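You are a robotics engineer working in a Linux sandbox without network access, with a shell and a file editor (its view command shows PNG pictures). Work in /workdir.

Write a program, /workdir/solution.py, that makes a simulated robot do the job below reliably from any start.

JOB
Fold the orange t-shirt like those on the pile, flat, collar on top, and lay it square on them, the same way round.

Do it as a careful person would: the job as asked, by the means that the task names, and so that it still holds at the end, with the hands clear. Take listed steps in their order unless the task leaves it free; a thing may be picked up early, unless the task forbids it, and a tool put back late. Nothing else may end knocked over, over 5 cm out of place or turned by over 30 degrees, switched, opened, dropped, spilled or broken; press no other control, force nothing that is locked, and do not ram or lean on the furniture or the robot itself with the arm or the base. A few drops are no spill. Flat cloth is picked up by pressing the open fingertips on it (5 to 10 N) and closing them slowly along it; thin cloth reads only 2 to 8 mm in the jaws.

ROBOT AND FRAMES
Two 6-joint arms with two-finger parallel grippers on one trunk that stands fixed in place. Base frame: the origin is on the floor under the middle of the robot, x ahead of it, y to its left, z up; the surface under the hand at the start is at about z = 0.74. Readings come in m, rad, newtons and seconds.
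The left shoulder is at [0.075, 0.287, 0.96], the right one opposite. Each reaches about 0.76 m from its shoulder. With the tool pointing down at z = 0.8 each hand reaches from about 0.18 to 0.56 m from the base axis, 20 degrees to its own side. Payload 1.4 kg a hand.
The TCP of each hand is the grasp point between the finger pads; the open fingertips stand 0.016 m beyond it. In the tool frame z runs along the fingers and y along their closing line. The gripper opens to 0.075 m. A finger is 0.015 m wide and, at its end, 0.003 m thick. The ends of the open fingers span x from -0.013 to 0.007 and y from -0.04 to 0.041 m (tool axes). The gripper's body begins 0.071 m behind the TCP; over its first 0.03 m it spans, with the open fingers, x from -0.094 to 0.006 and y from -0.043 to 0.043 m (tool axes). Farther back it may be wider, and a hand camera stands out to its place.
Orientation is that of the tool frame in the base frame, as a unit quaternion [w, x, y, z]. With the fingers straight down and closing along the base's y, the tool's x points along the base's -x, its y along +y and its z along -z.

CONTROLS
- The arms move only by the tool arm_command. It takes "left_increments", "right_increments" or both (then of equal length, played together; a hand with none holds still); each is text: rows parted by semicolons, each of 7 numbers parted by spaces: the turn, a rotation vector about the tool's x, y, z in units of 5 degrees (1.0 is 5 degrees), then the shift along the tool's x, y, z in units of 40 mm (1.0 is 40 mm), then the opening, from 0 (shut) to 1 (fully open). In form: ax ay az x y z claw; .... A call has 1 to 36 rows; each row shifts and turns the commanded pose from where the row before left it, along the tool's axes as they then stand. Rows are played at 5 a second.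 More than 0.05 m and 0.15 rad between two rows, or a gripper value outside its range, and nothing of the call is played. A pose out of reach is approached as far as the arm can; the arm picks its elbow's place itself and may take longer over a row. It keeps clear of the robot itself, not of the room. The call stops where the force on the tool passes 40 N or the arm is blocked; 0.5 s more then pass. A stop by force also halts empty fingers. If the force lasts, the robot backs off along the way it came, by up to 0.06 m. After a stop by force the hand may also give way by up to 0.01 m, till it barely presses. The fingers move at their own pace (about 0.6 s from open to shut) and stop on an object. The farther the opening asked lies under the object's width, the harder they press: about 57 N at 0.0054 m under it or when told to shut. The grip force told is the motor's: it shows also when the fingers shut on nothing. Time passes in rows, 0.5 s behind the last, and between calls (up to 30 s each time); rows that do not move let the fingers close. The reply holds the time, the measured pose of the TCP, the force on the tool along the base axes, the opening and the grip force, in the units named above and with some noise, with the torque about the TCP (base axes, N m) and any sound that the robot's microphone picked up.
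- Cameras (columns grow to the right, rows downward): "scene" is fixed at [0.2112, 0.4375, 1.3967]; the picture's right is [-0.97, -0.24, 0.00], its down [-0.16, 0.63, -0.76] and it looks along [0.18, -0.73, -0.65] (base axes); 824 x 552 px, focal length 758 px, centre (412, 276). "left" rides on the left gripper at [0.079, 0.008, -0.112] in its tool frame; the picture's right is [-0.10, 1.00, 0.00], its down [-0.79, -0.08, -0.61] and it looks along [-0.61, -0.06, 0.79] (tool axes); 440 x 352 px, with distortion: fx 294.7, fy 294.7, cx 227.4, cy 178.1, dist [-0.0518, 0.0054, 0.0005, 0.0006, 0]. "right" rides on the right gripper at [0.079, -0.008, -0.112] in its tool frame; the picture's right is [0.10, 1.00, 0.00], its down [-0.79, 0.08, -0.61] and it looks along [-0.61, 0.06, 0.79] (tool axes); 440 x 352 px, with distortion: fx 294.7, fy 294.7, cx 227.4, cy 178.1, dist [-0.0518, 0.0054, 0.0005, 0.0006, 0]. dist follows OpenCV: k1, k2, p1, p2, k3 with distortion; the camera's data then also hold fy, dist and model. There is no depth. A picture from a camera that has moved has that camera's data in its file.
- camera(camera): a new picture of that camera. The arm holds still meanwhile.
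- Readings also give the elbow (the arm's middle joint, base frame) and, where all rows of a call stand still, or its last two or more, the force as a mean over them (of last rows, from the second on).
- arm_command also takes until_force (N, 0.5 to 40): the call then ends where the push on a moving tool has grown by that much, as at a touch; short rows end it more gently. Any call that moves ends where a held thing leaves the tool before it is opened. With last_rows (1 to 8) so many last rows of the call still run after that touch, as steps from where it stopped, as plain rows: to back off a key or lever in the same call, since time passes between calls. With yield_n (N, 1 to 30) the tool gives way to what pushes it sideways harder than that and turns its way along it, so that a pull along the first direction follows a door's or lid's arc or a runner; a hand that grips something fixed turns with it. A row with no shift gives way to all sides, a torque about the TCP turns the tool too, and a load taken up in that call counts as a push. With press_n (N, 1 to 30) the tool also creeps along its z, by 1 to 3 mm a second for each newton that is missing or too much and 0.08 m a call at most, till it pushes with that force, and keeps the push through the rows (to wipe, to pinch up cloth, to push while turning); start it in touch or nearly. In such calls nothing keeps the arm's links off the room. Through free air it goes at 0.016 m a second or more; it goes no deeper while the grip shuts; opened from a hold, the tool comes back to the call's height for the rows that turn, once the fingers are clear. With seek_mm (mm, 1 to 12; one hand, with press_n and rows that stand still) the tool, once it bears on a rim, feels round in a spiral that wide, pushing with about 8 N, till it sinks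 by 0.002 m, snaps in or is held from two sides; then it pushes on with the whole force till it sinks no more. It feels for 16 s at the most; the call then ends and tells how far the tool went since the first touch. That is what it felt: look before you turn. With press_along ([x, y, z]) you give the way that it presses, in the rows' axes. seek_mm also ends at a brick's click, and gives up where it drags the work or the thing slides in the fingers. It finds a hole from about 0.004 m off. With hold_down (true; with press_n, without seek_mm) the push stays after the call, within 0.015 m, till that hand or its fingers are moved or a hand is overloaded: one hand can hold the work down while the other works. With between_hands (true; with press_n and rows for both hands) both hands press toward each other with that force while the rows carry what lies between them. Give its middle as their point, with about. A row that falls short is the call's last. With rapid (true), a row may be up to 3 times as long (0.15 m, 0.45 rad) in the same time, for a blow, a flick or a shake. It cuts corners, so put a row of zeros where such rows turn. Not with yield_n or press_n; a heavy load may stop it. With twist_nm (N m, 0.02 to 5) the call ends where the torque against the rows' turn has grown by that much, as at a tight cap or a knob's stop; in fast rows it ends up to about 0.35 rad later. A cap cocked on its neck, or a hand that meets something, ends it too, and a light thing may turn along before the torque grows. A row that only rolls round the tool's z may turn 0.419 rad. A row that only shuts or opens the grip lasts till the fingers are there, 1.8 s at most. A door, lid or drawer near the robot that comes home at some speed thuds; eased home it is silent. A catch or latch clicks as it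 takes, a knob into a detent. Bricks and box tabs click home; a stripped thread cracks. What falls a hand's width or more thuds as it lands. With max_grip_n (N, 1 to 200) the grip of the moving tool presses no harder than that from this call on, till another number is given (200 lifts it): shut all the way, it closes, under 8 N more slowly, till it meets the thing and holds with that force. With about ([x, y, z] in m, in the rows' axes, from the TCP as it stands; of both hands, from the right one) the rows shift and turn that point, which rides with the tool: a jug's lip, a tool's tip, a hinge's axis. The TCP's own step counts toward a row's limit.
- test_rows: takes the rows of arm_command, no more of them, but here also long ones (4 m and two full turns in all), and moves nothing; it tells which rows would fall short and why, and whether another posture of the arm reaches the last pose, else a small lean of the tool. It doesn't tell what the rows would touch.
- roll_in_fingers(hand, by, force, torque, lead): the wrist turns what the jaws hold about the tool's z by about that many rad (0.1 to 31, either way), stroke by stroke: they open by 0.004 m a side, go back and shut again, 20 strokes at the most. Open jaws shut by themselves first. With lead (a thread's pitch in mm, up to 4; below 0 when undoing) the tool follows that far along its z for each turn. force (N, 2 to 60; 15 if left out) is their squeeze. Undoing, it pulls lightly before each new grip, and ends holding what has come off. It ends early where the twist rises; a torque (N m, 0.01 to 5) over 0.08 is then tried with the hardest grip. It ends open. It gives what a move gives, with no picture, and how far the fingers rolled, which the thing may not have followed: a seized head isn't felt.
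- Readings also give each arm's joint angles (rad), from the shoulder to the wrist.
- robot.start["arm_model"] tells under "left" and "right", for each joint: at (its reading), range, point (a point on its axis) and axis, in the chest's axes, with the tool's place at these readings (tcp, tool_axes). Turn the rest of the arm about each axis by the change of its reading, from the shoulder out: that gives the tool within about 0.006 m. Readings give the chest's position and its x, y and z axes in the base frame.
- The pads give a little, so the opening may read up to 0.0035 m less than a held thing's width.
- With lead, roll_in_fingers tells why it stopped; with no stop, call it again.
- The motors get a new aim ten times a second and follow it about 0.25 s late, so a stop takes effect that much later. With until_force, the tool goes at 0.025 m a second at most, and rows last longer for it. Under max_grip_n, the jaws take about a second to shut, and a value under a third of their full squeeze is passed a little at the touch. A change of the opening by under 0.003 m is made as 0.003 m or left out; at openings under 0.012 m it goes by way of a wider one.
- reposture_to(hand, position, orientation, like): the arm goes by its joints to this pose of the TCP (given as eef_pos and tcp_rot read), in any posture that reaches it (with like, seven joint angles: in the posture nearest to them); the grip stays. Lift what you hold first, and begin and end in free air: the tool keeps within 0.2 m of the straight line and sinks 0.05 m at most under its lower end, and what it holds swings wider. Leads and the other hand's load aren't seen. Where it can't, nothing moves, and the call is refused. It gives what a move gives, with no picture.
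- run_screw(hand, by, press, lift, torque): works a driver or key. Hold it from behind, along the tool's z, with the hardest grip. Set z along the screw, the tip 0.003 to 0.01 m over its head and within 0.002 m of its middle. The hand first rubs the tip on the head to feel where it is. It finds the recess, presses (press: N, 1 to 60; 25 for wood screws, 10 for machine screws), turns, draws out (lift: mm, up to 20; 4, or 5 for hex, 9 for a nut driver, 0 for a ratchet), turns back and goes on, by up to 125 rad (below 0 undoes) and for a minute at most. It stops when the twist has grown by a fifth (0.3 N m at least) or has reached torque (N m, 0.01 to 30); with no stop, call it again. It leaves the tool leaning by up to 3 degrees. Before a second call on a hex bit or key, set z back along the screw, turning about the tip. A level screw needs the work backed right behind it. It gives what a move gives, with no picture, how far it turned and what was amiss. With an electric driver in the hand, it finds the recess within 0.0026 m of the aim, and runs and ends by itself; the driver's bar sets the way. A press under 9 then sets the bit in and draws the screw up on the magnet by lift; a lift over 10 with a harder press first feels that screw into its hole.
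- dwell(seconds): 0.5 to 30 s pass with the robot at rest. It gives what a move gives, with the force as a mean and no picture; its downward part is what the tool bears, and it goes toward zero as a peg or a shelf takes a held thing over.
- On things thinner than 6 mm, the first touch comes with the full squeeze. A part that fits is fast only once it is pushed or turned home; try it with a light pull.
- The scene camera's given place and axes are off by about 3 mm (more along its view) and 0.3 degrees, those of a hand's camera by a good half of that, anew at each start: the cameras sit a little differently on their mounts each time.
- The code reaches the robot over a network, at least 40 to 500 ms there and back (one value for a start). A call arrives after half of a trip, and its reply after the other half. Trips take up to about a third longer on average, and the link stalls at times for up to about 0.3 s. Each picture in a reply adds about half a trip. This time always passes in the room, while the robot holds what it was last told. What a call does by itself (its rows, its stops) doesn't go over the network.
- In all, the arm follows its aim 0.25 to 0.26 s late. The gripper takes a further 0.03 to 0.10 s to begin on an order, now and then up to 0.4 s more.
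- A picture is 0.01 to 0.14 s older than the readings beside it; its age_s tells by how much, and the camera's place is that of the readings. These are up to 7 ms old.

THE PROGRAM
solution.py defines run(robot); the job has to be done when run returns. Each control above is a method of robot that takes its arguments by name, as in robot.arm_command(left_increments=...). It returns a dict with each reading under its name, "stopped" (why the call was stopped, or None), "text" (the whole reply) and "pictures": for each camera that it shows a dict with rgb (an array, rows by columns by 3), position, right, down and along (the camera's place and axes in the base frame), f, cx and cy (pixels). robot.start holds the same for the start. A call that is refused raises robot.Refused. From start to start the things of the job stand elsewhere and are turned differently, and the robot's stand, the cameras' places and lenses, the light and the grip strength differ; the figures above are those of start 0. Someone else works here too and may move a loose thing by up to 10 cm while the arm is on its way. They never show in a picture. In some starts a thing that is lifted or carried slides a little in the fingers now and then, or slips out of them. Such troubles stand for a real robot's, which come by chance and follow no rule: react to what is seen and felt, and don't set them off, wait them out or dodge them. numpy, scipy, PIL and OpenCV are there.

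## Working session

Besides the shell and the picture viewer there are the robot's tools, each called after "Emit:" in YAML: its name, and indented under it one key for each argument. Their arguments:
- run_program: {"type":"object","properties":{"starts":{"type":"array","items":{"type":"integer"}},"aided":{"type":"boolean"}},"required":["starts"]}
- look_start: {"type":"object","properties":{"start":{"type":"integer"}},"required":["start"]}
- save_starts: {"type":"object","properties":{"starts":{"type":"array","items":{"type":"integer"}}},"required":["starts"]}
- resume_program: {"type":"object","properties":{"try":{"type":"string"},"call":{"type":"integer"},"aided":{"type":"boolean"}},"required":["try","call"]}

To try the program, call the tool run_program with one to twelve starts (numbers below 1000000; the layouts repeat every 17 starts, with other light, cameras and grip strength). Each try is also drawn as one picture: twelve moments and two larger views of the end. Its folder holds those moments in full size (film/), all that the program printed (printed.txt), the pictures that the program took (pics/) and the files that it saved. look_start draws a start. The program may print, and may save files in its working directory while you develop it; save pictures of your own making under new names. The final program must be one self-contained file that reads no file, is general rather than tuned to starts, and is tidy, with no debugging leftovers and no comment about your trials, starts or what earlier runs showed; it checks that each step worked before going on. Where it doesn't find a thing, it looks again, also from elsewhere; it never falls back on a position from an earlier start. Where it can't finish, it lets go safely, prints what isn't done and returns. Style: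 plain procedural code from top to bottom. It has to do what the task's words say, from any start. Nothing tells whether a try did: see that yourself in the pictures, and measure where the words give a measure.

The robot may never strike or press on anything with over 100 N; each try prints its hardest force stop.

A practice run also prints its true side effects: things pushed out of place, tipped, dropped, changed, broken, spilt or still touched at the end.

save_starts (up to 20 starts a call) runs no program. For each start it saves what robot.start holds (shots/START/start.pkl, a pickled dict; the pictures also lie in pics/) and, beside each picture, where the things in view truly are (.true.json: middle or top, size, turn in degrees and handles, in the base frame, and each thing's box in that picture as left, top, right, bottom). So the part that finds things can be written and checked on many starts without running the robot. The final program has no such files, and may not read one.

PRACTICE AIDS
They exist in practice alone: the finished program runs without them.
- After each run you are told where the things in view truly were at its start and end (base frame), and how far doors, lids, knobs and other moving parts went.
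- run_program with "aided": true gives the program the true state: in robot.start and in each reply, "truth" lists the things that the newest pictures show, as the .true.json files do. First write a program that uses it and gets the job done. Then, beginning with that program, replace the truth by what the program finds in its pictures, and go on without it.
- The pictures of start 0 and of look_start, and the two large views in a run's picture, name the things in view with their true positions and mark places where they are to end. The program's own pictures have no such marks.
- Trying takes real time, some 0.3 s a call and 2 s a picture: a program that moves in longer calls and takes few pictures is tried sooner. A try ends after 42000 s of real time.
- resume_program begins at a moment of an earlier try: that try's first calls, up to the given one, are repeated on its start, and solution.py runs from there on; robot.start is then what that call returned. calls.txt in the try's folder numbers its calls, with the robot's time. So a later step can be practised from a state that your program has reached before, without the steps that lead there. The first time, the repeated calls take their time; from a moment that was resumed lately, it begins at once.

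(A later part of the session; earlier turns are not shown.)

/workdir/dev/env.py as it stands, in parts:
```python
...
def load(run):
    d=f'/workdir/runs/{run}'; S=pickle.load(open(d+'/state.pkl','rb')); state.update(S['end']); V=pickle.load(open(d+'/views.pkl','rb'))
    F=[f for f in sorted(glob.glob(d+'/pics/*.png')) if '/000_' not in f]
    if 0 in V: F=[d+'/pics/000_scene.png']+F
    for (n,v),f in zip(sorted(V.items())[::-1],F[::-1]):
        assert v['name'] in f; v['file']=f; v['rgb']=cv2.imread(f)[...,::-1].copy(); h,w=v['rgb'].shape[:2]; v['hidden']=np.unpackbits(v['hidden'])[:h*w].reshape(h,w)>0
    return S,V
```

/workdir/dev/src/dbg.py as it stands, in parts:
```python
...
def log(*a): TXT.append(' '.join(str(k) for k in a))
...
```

Emit:
run_program:
  starts: [13,14,2,4,9,6]
  aided: true

```text
start 13: the program ran to its end; ended at 216 s after 111 calls; force stops 0; side effects: none; picture: runs/031_start13/film.png
truly, at the start (base frame, m): orange t-shirt middle [0.542, -0.135, 0.742], its own corners (two of the hem, then the upper outer ends) [[0.253, -0.266, 0.742], [0.321, 0.093, 0.743], [0.717, 0.111, 0.742], [0.615, -0.428, 0.743]], the middle of its top edge [0.762, -0.177, 0.742], 100% lying open; folded blue t-shirt middle [0.427, 0.36, 0.771], turned -117.0 degrees; folded grey t-shirt middle [0.428, 0.365, 0.75], turned -118.0 degrees
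truly, at the end (base frame, m): orange t-shirt middle [0.427, 0.364, 0.794], its own corners (two of the hem, then the upper outer ends) [[0.532, 0.345, 0.795], [0.498, 0.259, 0.791], [0.464, 0.386, 0.798], [0.413, 0.374, 0.794]], the middle of its top edge [0.526, 0.318, 0.784], 27% lying open; folded blue t-shirt middle [0.432, 0.378, 0.771], turned -114.0 degrees
[89] off False [   0.072   -0.126 -152.445]
[97] off False [ 0.007 -0.017  2.675]
[110] off True [-0.001  0.007 -1.657]

start 14: the program ran to its end; ended at 281 s after 125 calls; force stops 0; side effects: none; picture: runs/031_start14/film.png
truly, at the start (base frame, m): orange t-shirt middle [0.443, -0.125, 0.742], its own corners (two of the hem, then the upper outer ends) [[0.194, -0.322, 0.742], [0.173, 0.043, 0.743], [0.554, 0.157, 0.743], [0.585, -0.391, 0.743]], the middle of its top edge [0.667, -0.112, 0.742], 100% lying open; folded blue t-shirt middle [0.461, 0.351, 0.771], turned -99.0 degrees; folded grey t-shirt middle [0.462, 0.345, 0.75], turned -100.0 degrees
truly, at the end (base frame, m): orange t-shirt middle [0.469, 0.354, 0.79], its own corners (two of the hem, then the upper outer ends) [[0.561, 0.367, 0.785], [0.573, 0.301, 0.778], [0.511, 0.374, 0.801], [0.459, 0.344, 0.787]], the middle of its top edge [0.58, 0.34, 0.794], 27% lying open; folded blue t-shirt middle [0.456, 0.399, 0.771], turned -86.0 degrees; folded grey t-shirt middle [0.462, 0.346, 0.75], turned -100.0 degrees
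[66] !! ['right hand out of reach, approached as far as the arm can: row 1 (row 1: the arm is stretched; short by 0.004 m and 0.0 rad)']
Trying again: the arm fell short of its way (out of reach).
[95] off False [  -0.099   -0.102 -173.049]
[103] off False [-0.015 -0.015 -1.043]
[116] off True [0.012 0.013 1.973]
[124] off True [0.009 0.007 0.927]

start 2: the program ran to its end; ended at 169 s after 96 calls; force stops 0; side effects: work tee is still touched; picture: runs/031_start2/film.png
truly, at the start (base frame, m): orange t-shirt middle [0.436, -0.041, 0.742], its own corners (two of the hem, then the upper outer ends) [[0.176, -0.223, 0.742], [0.177, 0.142, 0.743], [0.563, 0.233, 0.743], [0.562, -0.316, 0.743]], the middle of its top edge [0.66, -0.042, 0.742], 100% lying open; folded blue t-shirt middle [0.388, 0.411, 0.771], turned -61.0 degrees; folded grey t-shirt middle [0.388, 0.412, 0.75], turned -63.0 degrees
truly, at the end (base frame, m): orange t-shirt middle [0.419, -0.01, 0.747], its own corners (two of the hem, then the upper outer ends) [[0.165, -0.054, 0.76], [0.18, 0.031, 0.753], [0.541, -0.049, 0.751], [0.549, 0.018, 0.766]], the middle of its top edge [0.641, -0.023, 0.742], 56% lying open; folded blue t-shirt middle [0.388, 0.411, 0.771], turned -61.0 degrees; folded grey t-shirt middle [0.388, 0.412, 0.75], turned -63.0 degrees
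Trying again: the right hand has no hold of the shirt.
Trying again: the right hand has no hold of the shirt.
Trying again: out of reach: left hand at [ 0.17 -0.19  0.78].
Trying again: out of reach: left hand at [ 0.18 -0.03  0.82], right hand at [0.54 0.06 0.83].
[96] EXC Trouble('out of reach: left hand at [ 0.18 -0.06  0.82]') ['job:1016', 'fold:964', 'attempt:954', 'let_go:704', 'plan:199']

start 4: the program ran to its end; ended at 217 s after 110 calls; force stops 0; side effects: tee pile was pushed out of place; picture: runs/031_start4/film.png
truly, at the start (base frame, m): orange t-shirt middle [0.507, 0.004, 0.742], its own corners (two of the hem, then the upper outer ends) [[0.251, -0.184, 0.742], [0.243, 0.18, 0.743], [0.628, 0.281, 0.743], [0.64, -0.268, 0.743]], the middle of its top edge [0.731, 0.009, 0.742], 100% lying open
truly, at the end (base frame, m): orange t-shirt middle [0.451, 0.527, 0.792], its own corners (two of the hem, then the upper outer ends) [[0.548, 0.558, 0.795], [0.57, 0.496, 0.77], [0.489, 0.542, 0.8], [0.429, 0.537, 0.813]], the middle of its top edge [0.556, 0.545, 0.783], 27% lying open; folded grey t-shirt middle [0.453, 0.532, 0.75], turned -88.0 degrees; folded blue t-shirt middle [0.408, 0.62, 0.772], turned -69.0 degrees
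[88] off False [ -0.112  -0.26  178.66 ]
[96] off False [-0.001  0.007  0.743]
[109] off True [ 0.001  0.004 -0.904]

start 9: the program ran to its end; ended at 261 s after 136 calls; force stops 0; side effects: work tee is still touched; picture: runs/031_start9/film.png
truly, at the start (base frame, m): orange t-shirt middle [0.447, -0.016, 0.742], its own corners (two of the hem, then the upper outer ends) [[0.176, -0.181, 0.742], [0.2, 0.183, 0.742], [0.591, 0.25, 0.743], [0.556, -0.298, 0.743]], the middle of its top edge [0.67, -0.03, 0.742], 100% lying open; folded blue t-shirt middle [0.503, 0.432, 0.771], turned -68.0 degrees; folded grey t-shirt middle [0.504, 0.435, 0.75], turned -70.0 degrees
truly, at the end (base frame, m): orange t-shirt middle [0.436, -0.034, 0.744], its own corners (two of the hem, then the upper outer ends) [[0.167, -0.147, 0.741], [0.192, 0.063, 0.752], [0.552, -0.069, 0.752], [0.541, -0.287, 0.742]], the middle of its top edge [0.662, -0.023, 0.742], 79% lying open
Trying again: the right hand has no hold of the shirt.
[41] !! ['stopped in row 7 (right hand): the held thing left the tool; the commanded pose is now the measured one']
Trying again: the arm fell short of its way (stopped in row 7 (right hand): the held thing left the tool; the commanded pose is now the measured one).
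Trying again: the right hand has no hold of the shirt.
[97] !! ["left hand out of reach, approached as far as the arm can: row 3 (row 3: the arm would meet the robot's body; short by 0.004 m and 0.017 rad)"]
Trying again: the left hand has no hold of the shirt.
Trying again: the left hand has no hold of the shirt.
Trying again: the left hand has no hold of the shirt.
[136] EXC Trouble('out of reach: left hand at [ 0.19 -0.14  0.8 ]') ['job:1016', 'fold:964', 'attempt:954', 'let_go:704', 'plan:199']

start 6: the program ran to its end; ended at 576 s after 262 calls; force stops 5, the hardest at 44 N; side effects: tee pile was pushed out of place; tee pile was pushed out of place; picture: runs/031_start6/film.png
truly, at the start (base frame, m): orange t-shirt middle [0.501, -0.103, 0.742], its own corners (two of the hem, then the upper outer ends) [[0.242, -0.287, 0.742], [0.24, 0.078, 0.743], [0.626, 0.172, 0.743], [0.629, -0.377, 0.743]], the middle of its top edge [0.725, -0.102, 0.742], 100% lying open; folded blue t-shirt middle [0.526, 0.375, 0.771], turned -115.0 degrees
truly, at the end (base frame, m): orange t-shirt middle [0.328, 0.304, 0.753], its own corners (two of the hem, then the upper outer ends) [[0.391, 0.216, 0.753], [0.344, 0.185, 0.749], [0.371, 0.297, 0.752], [0.33, 0.347, 0.751]], the middle of its top edge [0.388, 0.207, 0.75], 28% lying open; folded grey t-shirt middle [0.486, 0.447, 0.75], turned -133.0 degrees; folded blue t-shirt middle [0.546, 0.431, 0.771], turned -152.0 degrees
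 left hand has no hold of the shirt.
Trying again: the right hand has no hold of the shirt.
Trying again: the right hand has no hold of the shirt.
[169] off False [   0.017   -0.186 -152.008]
[177] off False [-0.002 -0.02  -1.959]
[181] off False [ 0.197 -0.019 32.717]
[189] off False [ 0.021 -0.002  1.431]
[197] off False [ 0.012 -0.001  1.289]
[202] !! ['stopped in row 3 (left hand): the force on the tool passed its limit at 42 N (the readings are from after the stop); the commanded pose is now the measured one']
Trying again: the arm fell short of its way (stopped in row 3 (left hand): the force on the tool passed its limit at 42 N (the readings are from after the stop); the commanded pose is now the measured one).
[210] off False [ 0.009 -0.001  2.225]
[215] !! ['stopped in row 4 (left hand): the force on the tool passed its limit at 44 N (the readings are from after the stop); the commanded pose is now the measured one']
Trying again: the arm fell short of its way (stopped in row 4 (left hand): the force on the tool passed its limit at 44 N (the readings are from after the stop); the commanded pose is now the measured one).
[223] off False [ 0.009 -0.001  2.7  ]
[228] !! ['stopped in row 3 (left hand): the force on the tool passed its limit at 42 N (the readings are from after the stop); the commanded pose is now the measured one']
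Trying again: the arm fell short of its way (stopped in row 3 (left hand): the force on the tool passed its limit at 42 N (the readings are from after the stop); the commanded pose is now the measured one).
[236] off False [ 0.007 -0.001  2.093]
[241] !! ['stopped in row 3 (left hand): the force on the tool passed its limit at 44 N (the readings are from after the stop); the commanded pose is now the measured one']
Trying again: the arm fell short of its way (stopped in row 3 (left hand): the force on the tool passed its limit at 44 N (the readings are from after the stop); the commanded pose is now the measured one).
[249] off False [ 0.007 -0.001  2.145]
[254] !! ['stopped in row 3 (left hand): the force on the tool passed its limit at 43 N (the readings are from after the stop); the commanded pose is now the measured one']
Trying again: the arm fell short of its way (stopped in row 3 (left hand): the force on the tool passed its limit at 43 N (the readings are from after the stop); the commanded pose is now the measured one).
[262] EXC Trouble('the shirt does not lie square on the pile') ['job:1016', 'lay_on_pile:1006']
```

```bash
cd /workdir/runs; for s in 2 9 6; do echo == $s; grep -E "## (settle|fit|survey)|pinch<.* n=9|touch" 031_start$s/log.txt | sed 's/pinch<fold_\(side\|in_half\)<[a-z<]* t=[0-9.]* w=[0-9]* n=9//; s/## //; s/   touch \(.\)[a-z]* \(.*\) 0.0.*/T\2/' | tr '\n' ' ' | sed 's/settle/\nsettle/g; s/fit/\nfit/g' | cut -c1-175 | head -$([ $s = 6 ] && echo 30 || echo 16); echo; done
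```

```text
== 2
survey [ 0.175 -0.044  0.     0.996] [0.99, 0.97, 0.98, 0.89, 0.59] 
settle right [-7. -2.] 0.98 113 T2.3 [22]  r tip=[0.193 0.121 0.741] err=[-3.  5.  4.] F=[2. 4. 4.] gap=0.0 gf=1 
fit flat [ 0.167 -0.037] -0.3 [] 0.77 
settle right [-15.   2.] 0.99 110 T0.6 [40]  r tip=[0.193 0.126 0.741] err=[-5.  7.  6.] F=[1. 6. 6.] gap=0.0 gf=1 
fit flat [ 0.164 -0.033] -0.7 [] 0.68 
settle right [-14.   3.] 0.64 170 T-0.5 T-1.3 [59]  r tip=[0.186 0.125 0.74 ] err=[-7.  6.  9.] F=[2. 5. 7.] gap=0.0027 gf=13 
settle left [ 7. -5.] 0.98 56 T-1.7 T-3.1 [64]  l tip=[0.536 0.226 0.739] err=[-5.  2. 10.] F=[ 3.  2. 14.] gap=0.0027 gf=13 
fit half [ 0.158 -0.008] 0.3 [ 0.007  0.01  -0.002  0.    -0.    -0.     0.001  0.    -0.   ] 0.71 
fit half [ 0.166 -0.007] -0.3 [ 0.003  0.01  -0.     0.     0.    -0.     0.002  0.    -0.   ] 0.67 
settle left [5. 6.] 0.65 196 T2.8 [89]  l tip=[ 0.17  -0.18   0.745] err=[-7. -4. 11.] F=[ 2. -4.  9.] gap=0.0036 gf=10 
settle right [-2.  3.] 0.98 61 T-0.8 T-2.1 [94]  r tip=[ 0.535 -0.271  0.74 ] err=[-3. -3.  7.] F=[-6. -1.  6.] gap=0.0023 gf=50 

== 9
survey [ 0.19  -0.005 -0.06   0.996] [0.98, 0.84, 0.94, 0.98, 1.0] 
settle right [-8. -3.] 0.99 95 T2.4 [22]  r tip=[0.21  0.164 0.745] err=[-3.  5.  8.] F=[ 2.  3. 11.] gap=0.0 gf=2 
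fit flat [0.19  0.007] -4.4 [] 0.95 
settle right [-6.  3.] 0.98 90 T3.3 [40]  r tip=[0.211 0.17  0.745] err=[-1.  6.  6.] F=[2. 4. 9.] gap=0.0014 gf=51 
fit flat [0.188 0.013] -5.1 [] 0.95 
settle right [-6. 10.] 0.99 79 T3.3 [59]  r tip=[0.212 0.17  0.745] err=[-1.  7.  6.] F=[1. 4. 8.] gap=0.0 gf=40 
fit flat [0.188 0.013] -5.1 [] 0.97 
settle right [-5.  4.] 0.99 90 T3.4 [77]  r tip=[0.212 0.174 0.745] err=[-0.  9.  6.] F=[1. 4. 8.] gap=0.002 gf=51 
settle left [13.  1.] 0.98 55 T-3.7 T-5.2 T-6.5 [83]  l tip=[0.584 0.237 0.742] err=[-2.  2. 10.] F=[ 2.  2. 18.] gap=0.0024 gf=51 
fit half [0.189 0.018] -4.6 [ 0.004  0.001 -0.007  0.    -0.     0.    -0.001 -0.     0.   ] 0.98 
settle left [19.  9.] 0.99 134 T3.3 [99]  l tip=[ 0.174 -0.167  0.746] err=[-2. -1.  4.] F=[ 1. -4.  3.] gap=0.0 gf=39 
fit half [0.188 0.021] -5.3 [ 0.     0.    -0.004  0.    -0.     0.    -0.002 -0.     0.   ] 0.97 
settle left [17.  9.] 0.99 130 T1.1 [117]  l tip=[ 0.171 -0.169  0.746] err=[-4. -3.  6.] F=[ 1. -5.  6.] gap=0.0 gf=39 
fit half [0.188 0.02 ] -5.3 [ 0.     0.    -0.003 -0.    -0.    -0.    -0.001 -0.     0.   ] 0.97 
settle left [17.  9.] 0.96 130 T0.7 [135]  l tip=[ 0.171 -0.168  0.746] err=[-3. -3.  6.] F=[ 2. -5.  6.] gap=0.0 gf=40 

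== 6
survey [ 0.238 -0.105  0.007  0.995] [0.97, 0.98, 0.98, 0.99, 0.75] 
settle right [ 6. -4.] 0.99 105 T2.0 [22]  r tip=[0.249 0.073 0.742] err=[-4.  8.  6.] F=[1. 5. 8.] gap=0.0015 gf=1 
settle left [ 2. -6.] 0.98 59 T-1.3 T-2.4 [27]  l tip=[0.62  0.157 0.741] err=[ 6.  1. 11.] F=[-6.  3. 11.] gap=0.0015 gf=59 
fit flat [ 0.26  -0.047] 6.1 [] 0.82 
settle right [ 5. -6.] 0.99 110 T3.3 [46]  r tip=[0.254 0.133 0.744] err=[-5.  8.  6.] F=[2. 4. 8.] gap=0.0008 gf=1 
settle left [11. -4.] 0.55 64 T18.0 [50]  l tip=[0.601 0.25  0.752] err=[3. 2. 2.] F=[-5.  2.  0.] gap=0.0 gf=46 
fit flat [ 0.255 -0.04 ] 5.6 [] 0.89 
settle right [ 5. -6.] 0.99 109 T3.0 [68]  r tip=[0.25  0.141 0.744] err=[-5.  8.  6.] F=[3. 5. 8.] gap=0.0 gf=45 
fit flat [ 0.25  -0.035] 4.8 [] 0.98 
settle right [ 4. -4.] 0.99 100 T2.9 [86]  r tip=[0.248 0.145 0.744] err=[-5.  8.  6.] F=[1. 5. 8.] gap=0.0 gf=2 
fit flat [ 0.249 -0.03 ] 4.2 [] 0.98 
settle right [ 3. -5.] 0.99 107 T2.0 [104]  r tip=[0.248 0.148 0.743] err=[-5. 10.  9.] F=[ 2.  4. 12.] gap=0.003 gf=8 
settle left [14. -6.] 0.51 56 T-2.0 T-3.3 [109]  l tip=[0.585 0.257 0.74 ] err=[-1. -2. 12.] F=[-6.  2. 17.] gap=0.0027 gf=23 
fit half [ 0.245 -0.025] 4.7 [ 0.004 -0.002 -0.009  0.     0.    -0.     0.     0.    -0.   ] 0.93 
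settle left [1. 3.] 0.99 120 T1.0 [125]  l tip=[ 0.267 -0.198  0.745] err=[-1. -8. 12.] F=[ 2. -2. 10.] gap=0.0037 gf=10 
settle right [14.  4.] 0.99 67 T-2.4 T-3.7 [130]  r tip=[ 0.632 -0.256  0.741] err=[7. 0. 7.] F=[-5. -1. 12.] gap=0.0013 gf=59 
fit strip [ 0.238 -0.029] 3.8 [-0.003 -0.001 -0.008 -0.004 -0.002 -0.005  0.     0.008 -0.007] 1.0 
fit strip [ 0.222 -0.028] 3.4 [-0.001 -0.003 -0.008 -0.004 -0.001 -0.005 -0.     0.007 -0.006] 1.0 
settle left [ 6. -7.] 0.85 87 
settle right [7. 2.] 0.93 98 T0.1 T0.3 [158]  l tip=[0.673 0.075 0.746] err=[19. -6. 14.] F=[3. 2. 8.] gap=0.0025 gf=58 [158]  r tip=[ 0.682 -0.078  0.746] err=[16.  5. 10.] F
fit folded [ 0.344 -0.024] 2.2 [-0.014  0.011 -0.001] 0.83 
fit folded [0.398 0.133] -27.7 [-0.009  0.007  0.001] 0.79 
fit folded [0.325 0.295] -59.0 [-0.007  0.009  0.002] 0.82 
fit folded [0.323 0.303] -59.1 [-0.007  0.009  0.001] 0.8 
fit folded [0.321 0.304] -58.2 [-0.002  0.006  0.   ] 0.74 
fit folded [0.32  0.304] -57.7 [-0.002  0.007 -0.   ] 0.76 
fit folded [0.32  0.304] -58.1 [-0.003  0.006 -0.   ] 0.74 
fit folded [0.32  0.304] -57.9 [-0.003  0.007 -0.   ] 0.74 
fit folded [0.32  0.304] -58.0 [-0.002  0.006 -0.   ] 0.74 
```

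View /workdir/runs/031_start6/film.png

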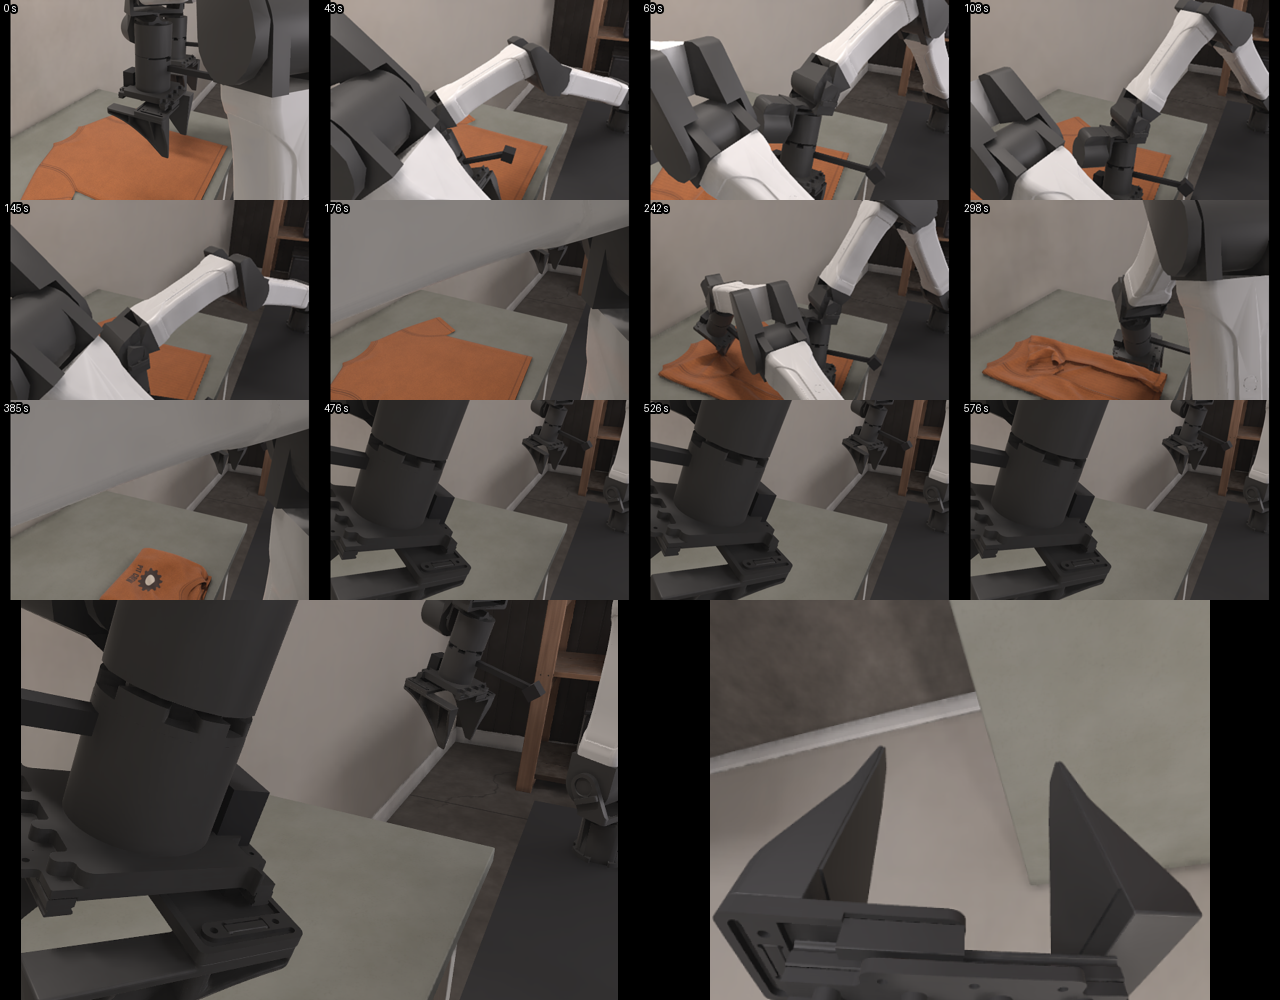

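```bash
cd /workdir/dev; cat > t17.py <<'E'
import pickle,sys
for run in sys.argv[1:]:
    L=pickle.load(open(f'/workdir/runs/{run}/log.pkl','rb')); last={}; print('==',run)
    for n,tag,r,c in L:
        for t in r.get('truth',[]):
            if 'yaw' in t:
                v=(t['centre'],t['yaw']+90,t['tilt']); k=t['name'][7:11]
                if k not in last or max(abs(a-b) for a,b in zip(v[0],last[k][0]))>0.003: print(n,tag[:40],k,v); last[k]=v
E
python3 t17.py 031_start6 031_start4 031_start14 031_start13; grep -E "^\[(17[0-9]|18[0-1])\]" ../runs/031_start6/log.txt | cut -c1-140; grep -E "draw_on" ../runs/031_start4/log.txt | cut -c1-160; grep -E "^\[(2[2-9]|3[0-2])\]" ../runs/031_start6/log.txt | cut -c1-150
```

```text
== 031_start6
1 travel<park<survey blue ([0.526, 0.375, 0.771], -25.0, 0)
6 travel<park<survey grey ([0.527, 0.379, 0.75], -26.0, 0)
49 pinch<fold_side<attempt blue ([0.526, 0.375, 0.768], -25.0, 0)
50 pinch<fold_side<attempt blue ([0.57, 0.391, 0.77], -55.0, 0)
50 pinch<fold_side<attempt grey ([0.511, 0.397, 0.75], -30.0, 0)
51 let_go<attempt<fold blue ([0.567, 0.405, 0.771], -55.0, 0)
105 fold_side<attempt<fold blue ([0.571, 0.403, 0.787], -54.0, 16)
107 pinch<fold_side<attempt blue ([0.546, 0.431, 0.77], -62.0, 0)
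107 pinch<fold_side<attempt grey ([0.486, 0.447, 0.75], -43.0, 0)
== 031_start4
6 travel<park<survey blue ([0.45, 0.527, 0.771], 3.0, 0)
6 travel<park<survey grey ([0.453, 0.53, 0.75], 2.0, 0)
103 draw_on_pile<attempt<lay_on_pile blue ([0.408, 0.62, 0.772], 21.0, 11)
== 031_start14
1 travel<park<survey blue ([0.461, 0.351, 0.771], -9.0, 0)
1 travel<park<survey grey ([0.462, 0.345, 0.75], -10.0, 0)
110 draw_on_pile<attempt<lay_on_pile blue ([0.456, 0.399, 0.771], 4.0, 0)
== 031_start13
1 travel<park<survey blue ([0.427, 0.36, 0.771], -27.0, 0)
1 travel<park<survey grey ([0.428, 0.365, 0.75], -28.0, 0)
104 draw_on_pile<attempt<lay_on_pile blue ([0.432, 0.378, 0.771], -24.0, 0)
104 draw_on_pile<attempt<lay_on_pile grey ([0.428, 0.368, 0.75], -28.0, 0)
[170] travel<slide<slide_folded t=390.2 w=1799 n=18 l tip=[ 0.347 -0.034  0.85 ] err=[ 2. -3.  1.] F=[-3.  2. -0.] gap=0.075 gf=0
[171] slide<slide_folded<attempt t=391.9 w=1800 n=3 l tip=[ 0.346 -0.033  0.804] err=[ 1. -3.  4.] F=[-0. -0.  0.] gap=0.075 gf=0
[172] slide<slide_folded<attempt t=393.7 w=1810 n=4 l tip=[ 0.342 -0.027  0.747] err=[-1. -0.  9.] F=[-4.  2. 14.] gap=0.0747 gf=0
[173] slide<slide_folded<attempt t=400.0 w=1904 n=26 l tip=[0.404 0.132 0.743] err=[ -6. -17.   7.] F=[ 2. -6. 13.] gap=0.0747 gf=0
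[174] slide<slide_folded<attempt t=401.8 w=1923 n=4 l tip=[0.416 0.143 0.841] err=[ 5. -7. -4.] F=[ 1.  0. -0.] gap=0.075 gf=0
[175] travel<look_at<see_folded t=404.8 w=1924 n=10 l tip=[0.362 0.181 1.089] err=[ 4. -1. -2.] F=[ 2. -0.  1.] gap=0.075 gf=0
[176] look_at<see_folded<lay_on_pile camera {'camera': 'left'} w=1925
[177] show<lay_on_pile camera {'camera': 'scene'} w=1926
[178] travel<look_at<find_pile t=413.2 w=1930 n=30 l tip=[0.464 0.344 1.084] err=[-1. -3. -2.] F=[-3.  0. -2.] gap=0.075 gf=0
[179] look_at<find_pile<lay_on_pile camera {'camera': 'left'} w=1931
[180] travel<look_at<find_pile t=415.4 w=1932 n=2 l tip=[0.506 0.361 1.089] err=[ 3. -5. -0.] F=[-4.  0. -3.] gap=0.075 gf=0
[181] look_at<find_pile<lay_on_pile camera {'camera': 'left'} w=1932
[99] travel<draw_on_pile<attempt t=197.7 w=1508 n=14 l tip=[0.443 0.386 0.855] err=[-2.  1.  4.] F=[-0. -0.  1.] gap=0.0698 gf=0
[100] draw_on_pile<attempt<lay_on_pile t=198.9 w=1509 n=3 l tip=[0.443 0.387 0.794] err=[-2.  1.  3.] F=[0. 0. 1.] gap=0.0698 gf=0
[101] pinch<draw_on_pile<attempt t=200.0 w=1520 n=3 l tip=[0.44  0.381 0.743] err=[-8. -3.  8.] F=[-2.  0. 13.] gap=0.0695 gf=0
[102] pinch<draw_on_pile<attempt t=202.4 w=1555 n=9 l tip=[0.442 0.354 0.744] err=[-8.  5. 10.] F=[-2.  2. 15.] gap=0.007 gf=27
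[103] draw_on_pile<attempt<lay_on_pile t=206.3 w=1600 n=16 l tip=[0.442 0.592 0.86 ] err=[1. 0. 2.] F=[-4. -3. -2.] gap=0.0065 gf=24
[104] show<draw_on_pile<attempt camera {'camera': 'scene'} w=1601
[105] draw_on_pile<attempt<lay_on_pile t=207.9 w=1618 n=4 l tip=[0.437 0.614 0.806] err=[-2. -6.  3.] F=[-4. -4.  2.] gap=0.0065 gf=25
[106] draw_on_pile<attempt<lay_on_pile t=209.5 w=1631 n=5 l tip=[0.442 0.64  0.882] err=[ 4.  0. -2.] F=[ 1.  1. -2.] gap=0.0445 gf=0
[22] pinch<fold_side<attempt t=49.9 w=145 n=9 r tip=[0.249 0.073 0.742] err=[-4.  8.  6.] F=[1. 5. 8.] gap=0.0015 gf=1
[23] fold_side<attempt<fold t=53.5 w=189 n=13 l tip=[0.615 0.168 0.772] err=[-0. -1.  4.] F=[-0. -0.  0.] gap=0.042 gf=0
[23] fold_side<attempt<fold t=53.5 w=189 n=13 r tip=[0.247 0.059 0.761] err=[-2. -2. -2.] F=[ 1.  3. -2.] gap=0.0 gf=46
[24] settle<fold_side<attempt camera {'camera': 'left'} w=191
[25] pinch<fold_side<attempt t=55.8 w=215 n=3 l tip=[0.611 0.176 0.741] err=[-2. -1.  7.] F=[-6.  1.  7.] gap=0.042 gf=0
[26] pinch<fold_side<attempt t=57.0 w=266 n=1 l tip=[0.612 0.176 0.74 ] err=[-1. -2. 11.] F=[-7.  1. 12.] gap=0.042 gf=0
[27] pinch<fold_side<attempt t=59.7 w=319 n=9 l tip=[0.62  0.157 0.741] err=[ 6.  1. 11.] F=[-6.  3. 11.] gap=0.0015 gf=59
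[28] fold_side<attempt<fold t=62.6 w=380 n=9 l tip=[0.598 0.241 0.814] err=[-3. -1. -3.] F=[ 5. -0. -1.] gap=0.0015 gf=59
[28] fold_side<attempt<fold t=62.6 w=380 n=9 r tip=[0.236 0.166 0.783] err=[0. 3. 3.] F=[-2. -2.  0.] gap=0.0 gf=46
[29] let_go<attempt<fold t=64.3 w=408 n=2 l tip=[0.602 0.241 0.817] err=[ 1. -1.  0.] F=[-2.  0. -0.] gap=0.0295 gf=0
[30] let_go<attempt<fold t=65.7 w=409 n=2 l tip=[0.612 0.241 0.888] err=[ 9. -1.  1.] F=[-1. -1.  0.] gap=0.0295 gf=0
[31] let_go<attempt<fold t=67.2 w=410 n=2 r tip=[0.235 0.165 0.776] err=[-1.  2.  2.] F=[-1. -3.  1.] gap=0.03 gf=0
[32] let_go<attempt<fold t=68.6 w=411 n=2 r tip=[0.238 0.169 0.843] err=[ 2.  6. -1.] F=[ 0.  0. -1.] gap=0.03 gf=0
```

```bash
cd /workdir; ls; ls dev dev/src; cat dev/mk.sh; wc dev/src/*
```

```text
dev
pics
runs
shots
solution.py
start0
dev:
camerr.py
crop.py
e1.py
e2.py
e3.py
env.py
fake.py
gm_left.npy
gm_right.npy
kin.py
lib.py
lib0.py
lib1.py
lib2.py
log.pkl
mk.sh
mont.py
old
ov.py
src
state.pkl
t.py
t10.py
t11.py
t12.py
t13.py
t14.py
t15.py
t16.py
t17.py
t2.py
t3.py
t4.py
t5.py
t6.py
t7.py
t8.py
t9.py
vis0.py

dev/src:
a_arm.py
b_see.py
c_cloth.py
d_job.py
dbg.py
#!/bin/sh
# mk.sh [experiment|-] [run call] : dev build; the state is that at the call's end (commands) with what was known before the next call
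cd /workdir/dev/src; cat a_arm.py b_see.py c_cloth.py d_job.py dbg.py > /workdir/solution.py
if [ -n "$1" ] && [ "$1" != - ]; then cat "$1" >> /workdir/solution.py; fi
if [ -n "$2" ]; then python3 - "$2" "$3" >> /workdir/solution.py <<'P'
import sys,pickle,base64
S=pickle.load(open(f'/workdir/runs/{sys.argv[1]}/state.pkl','rb')); n=int(sys.argv[2])
a,b=S[n]; s={**(b or S['end']),**{k:a[k] for k in ('command','local','push')}}
print(f"RESUME=({n},{base64.b64encode(pickle.dumps(s))!r})")
P
fi
  304  1849 13894 dev/src/a_arm.py
  299  1873 14515 dev/src/b_see.py
  102   577  4810 dev/src/c_cloth.py
  312  1780 14644 dev/src/d_job.py
   51   220  3011 dev/src/dbg.py
 1068  6299 50874 total
```

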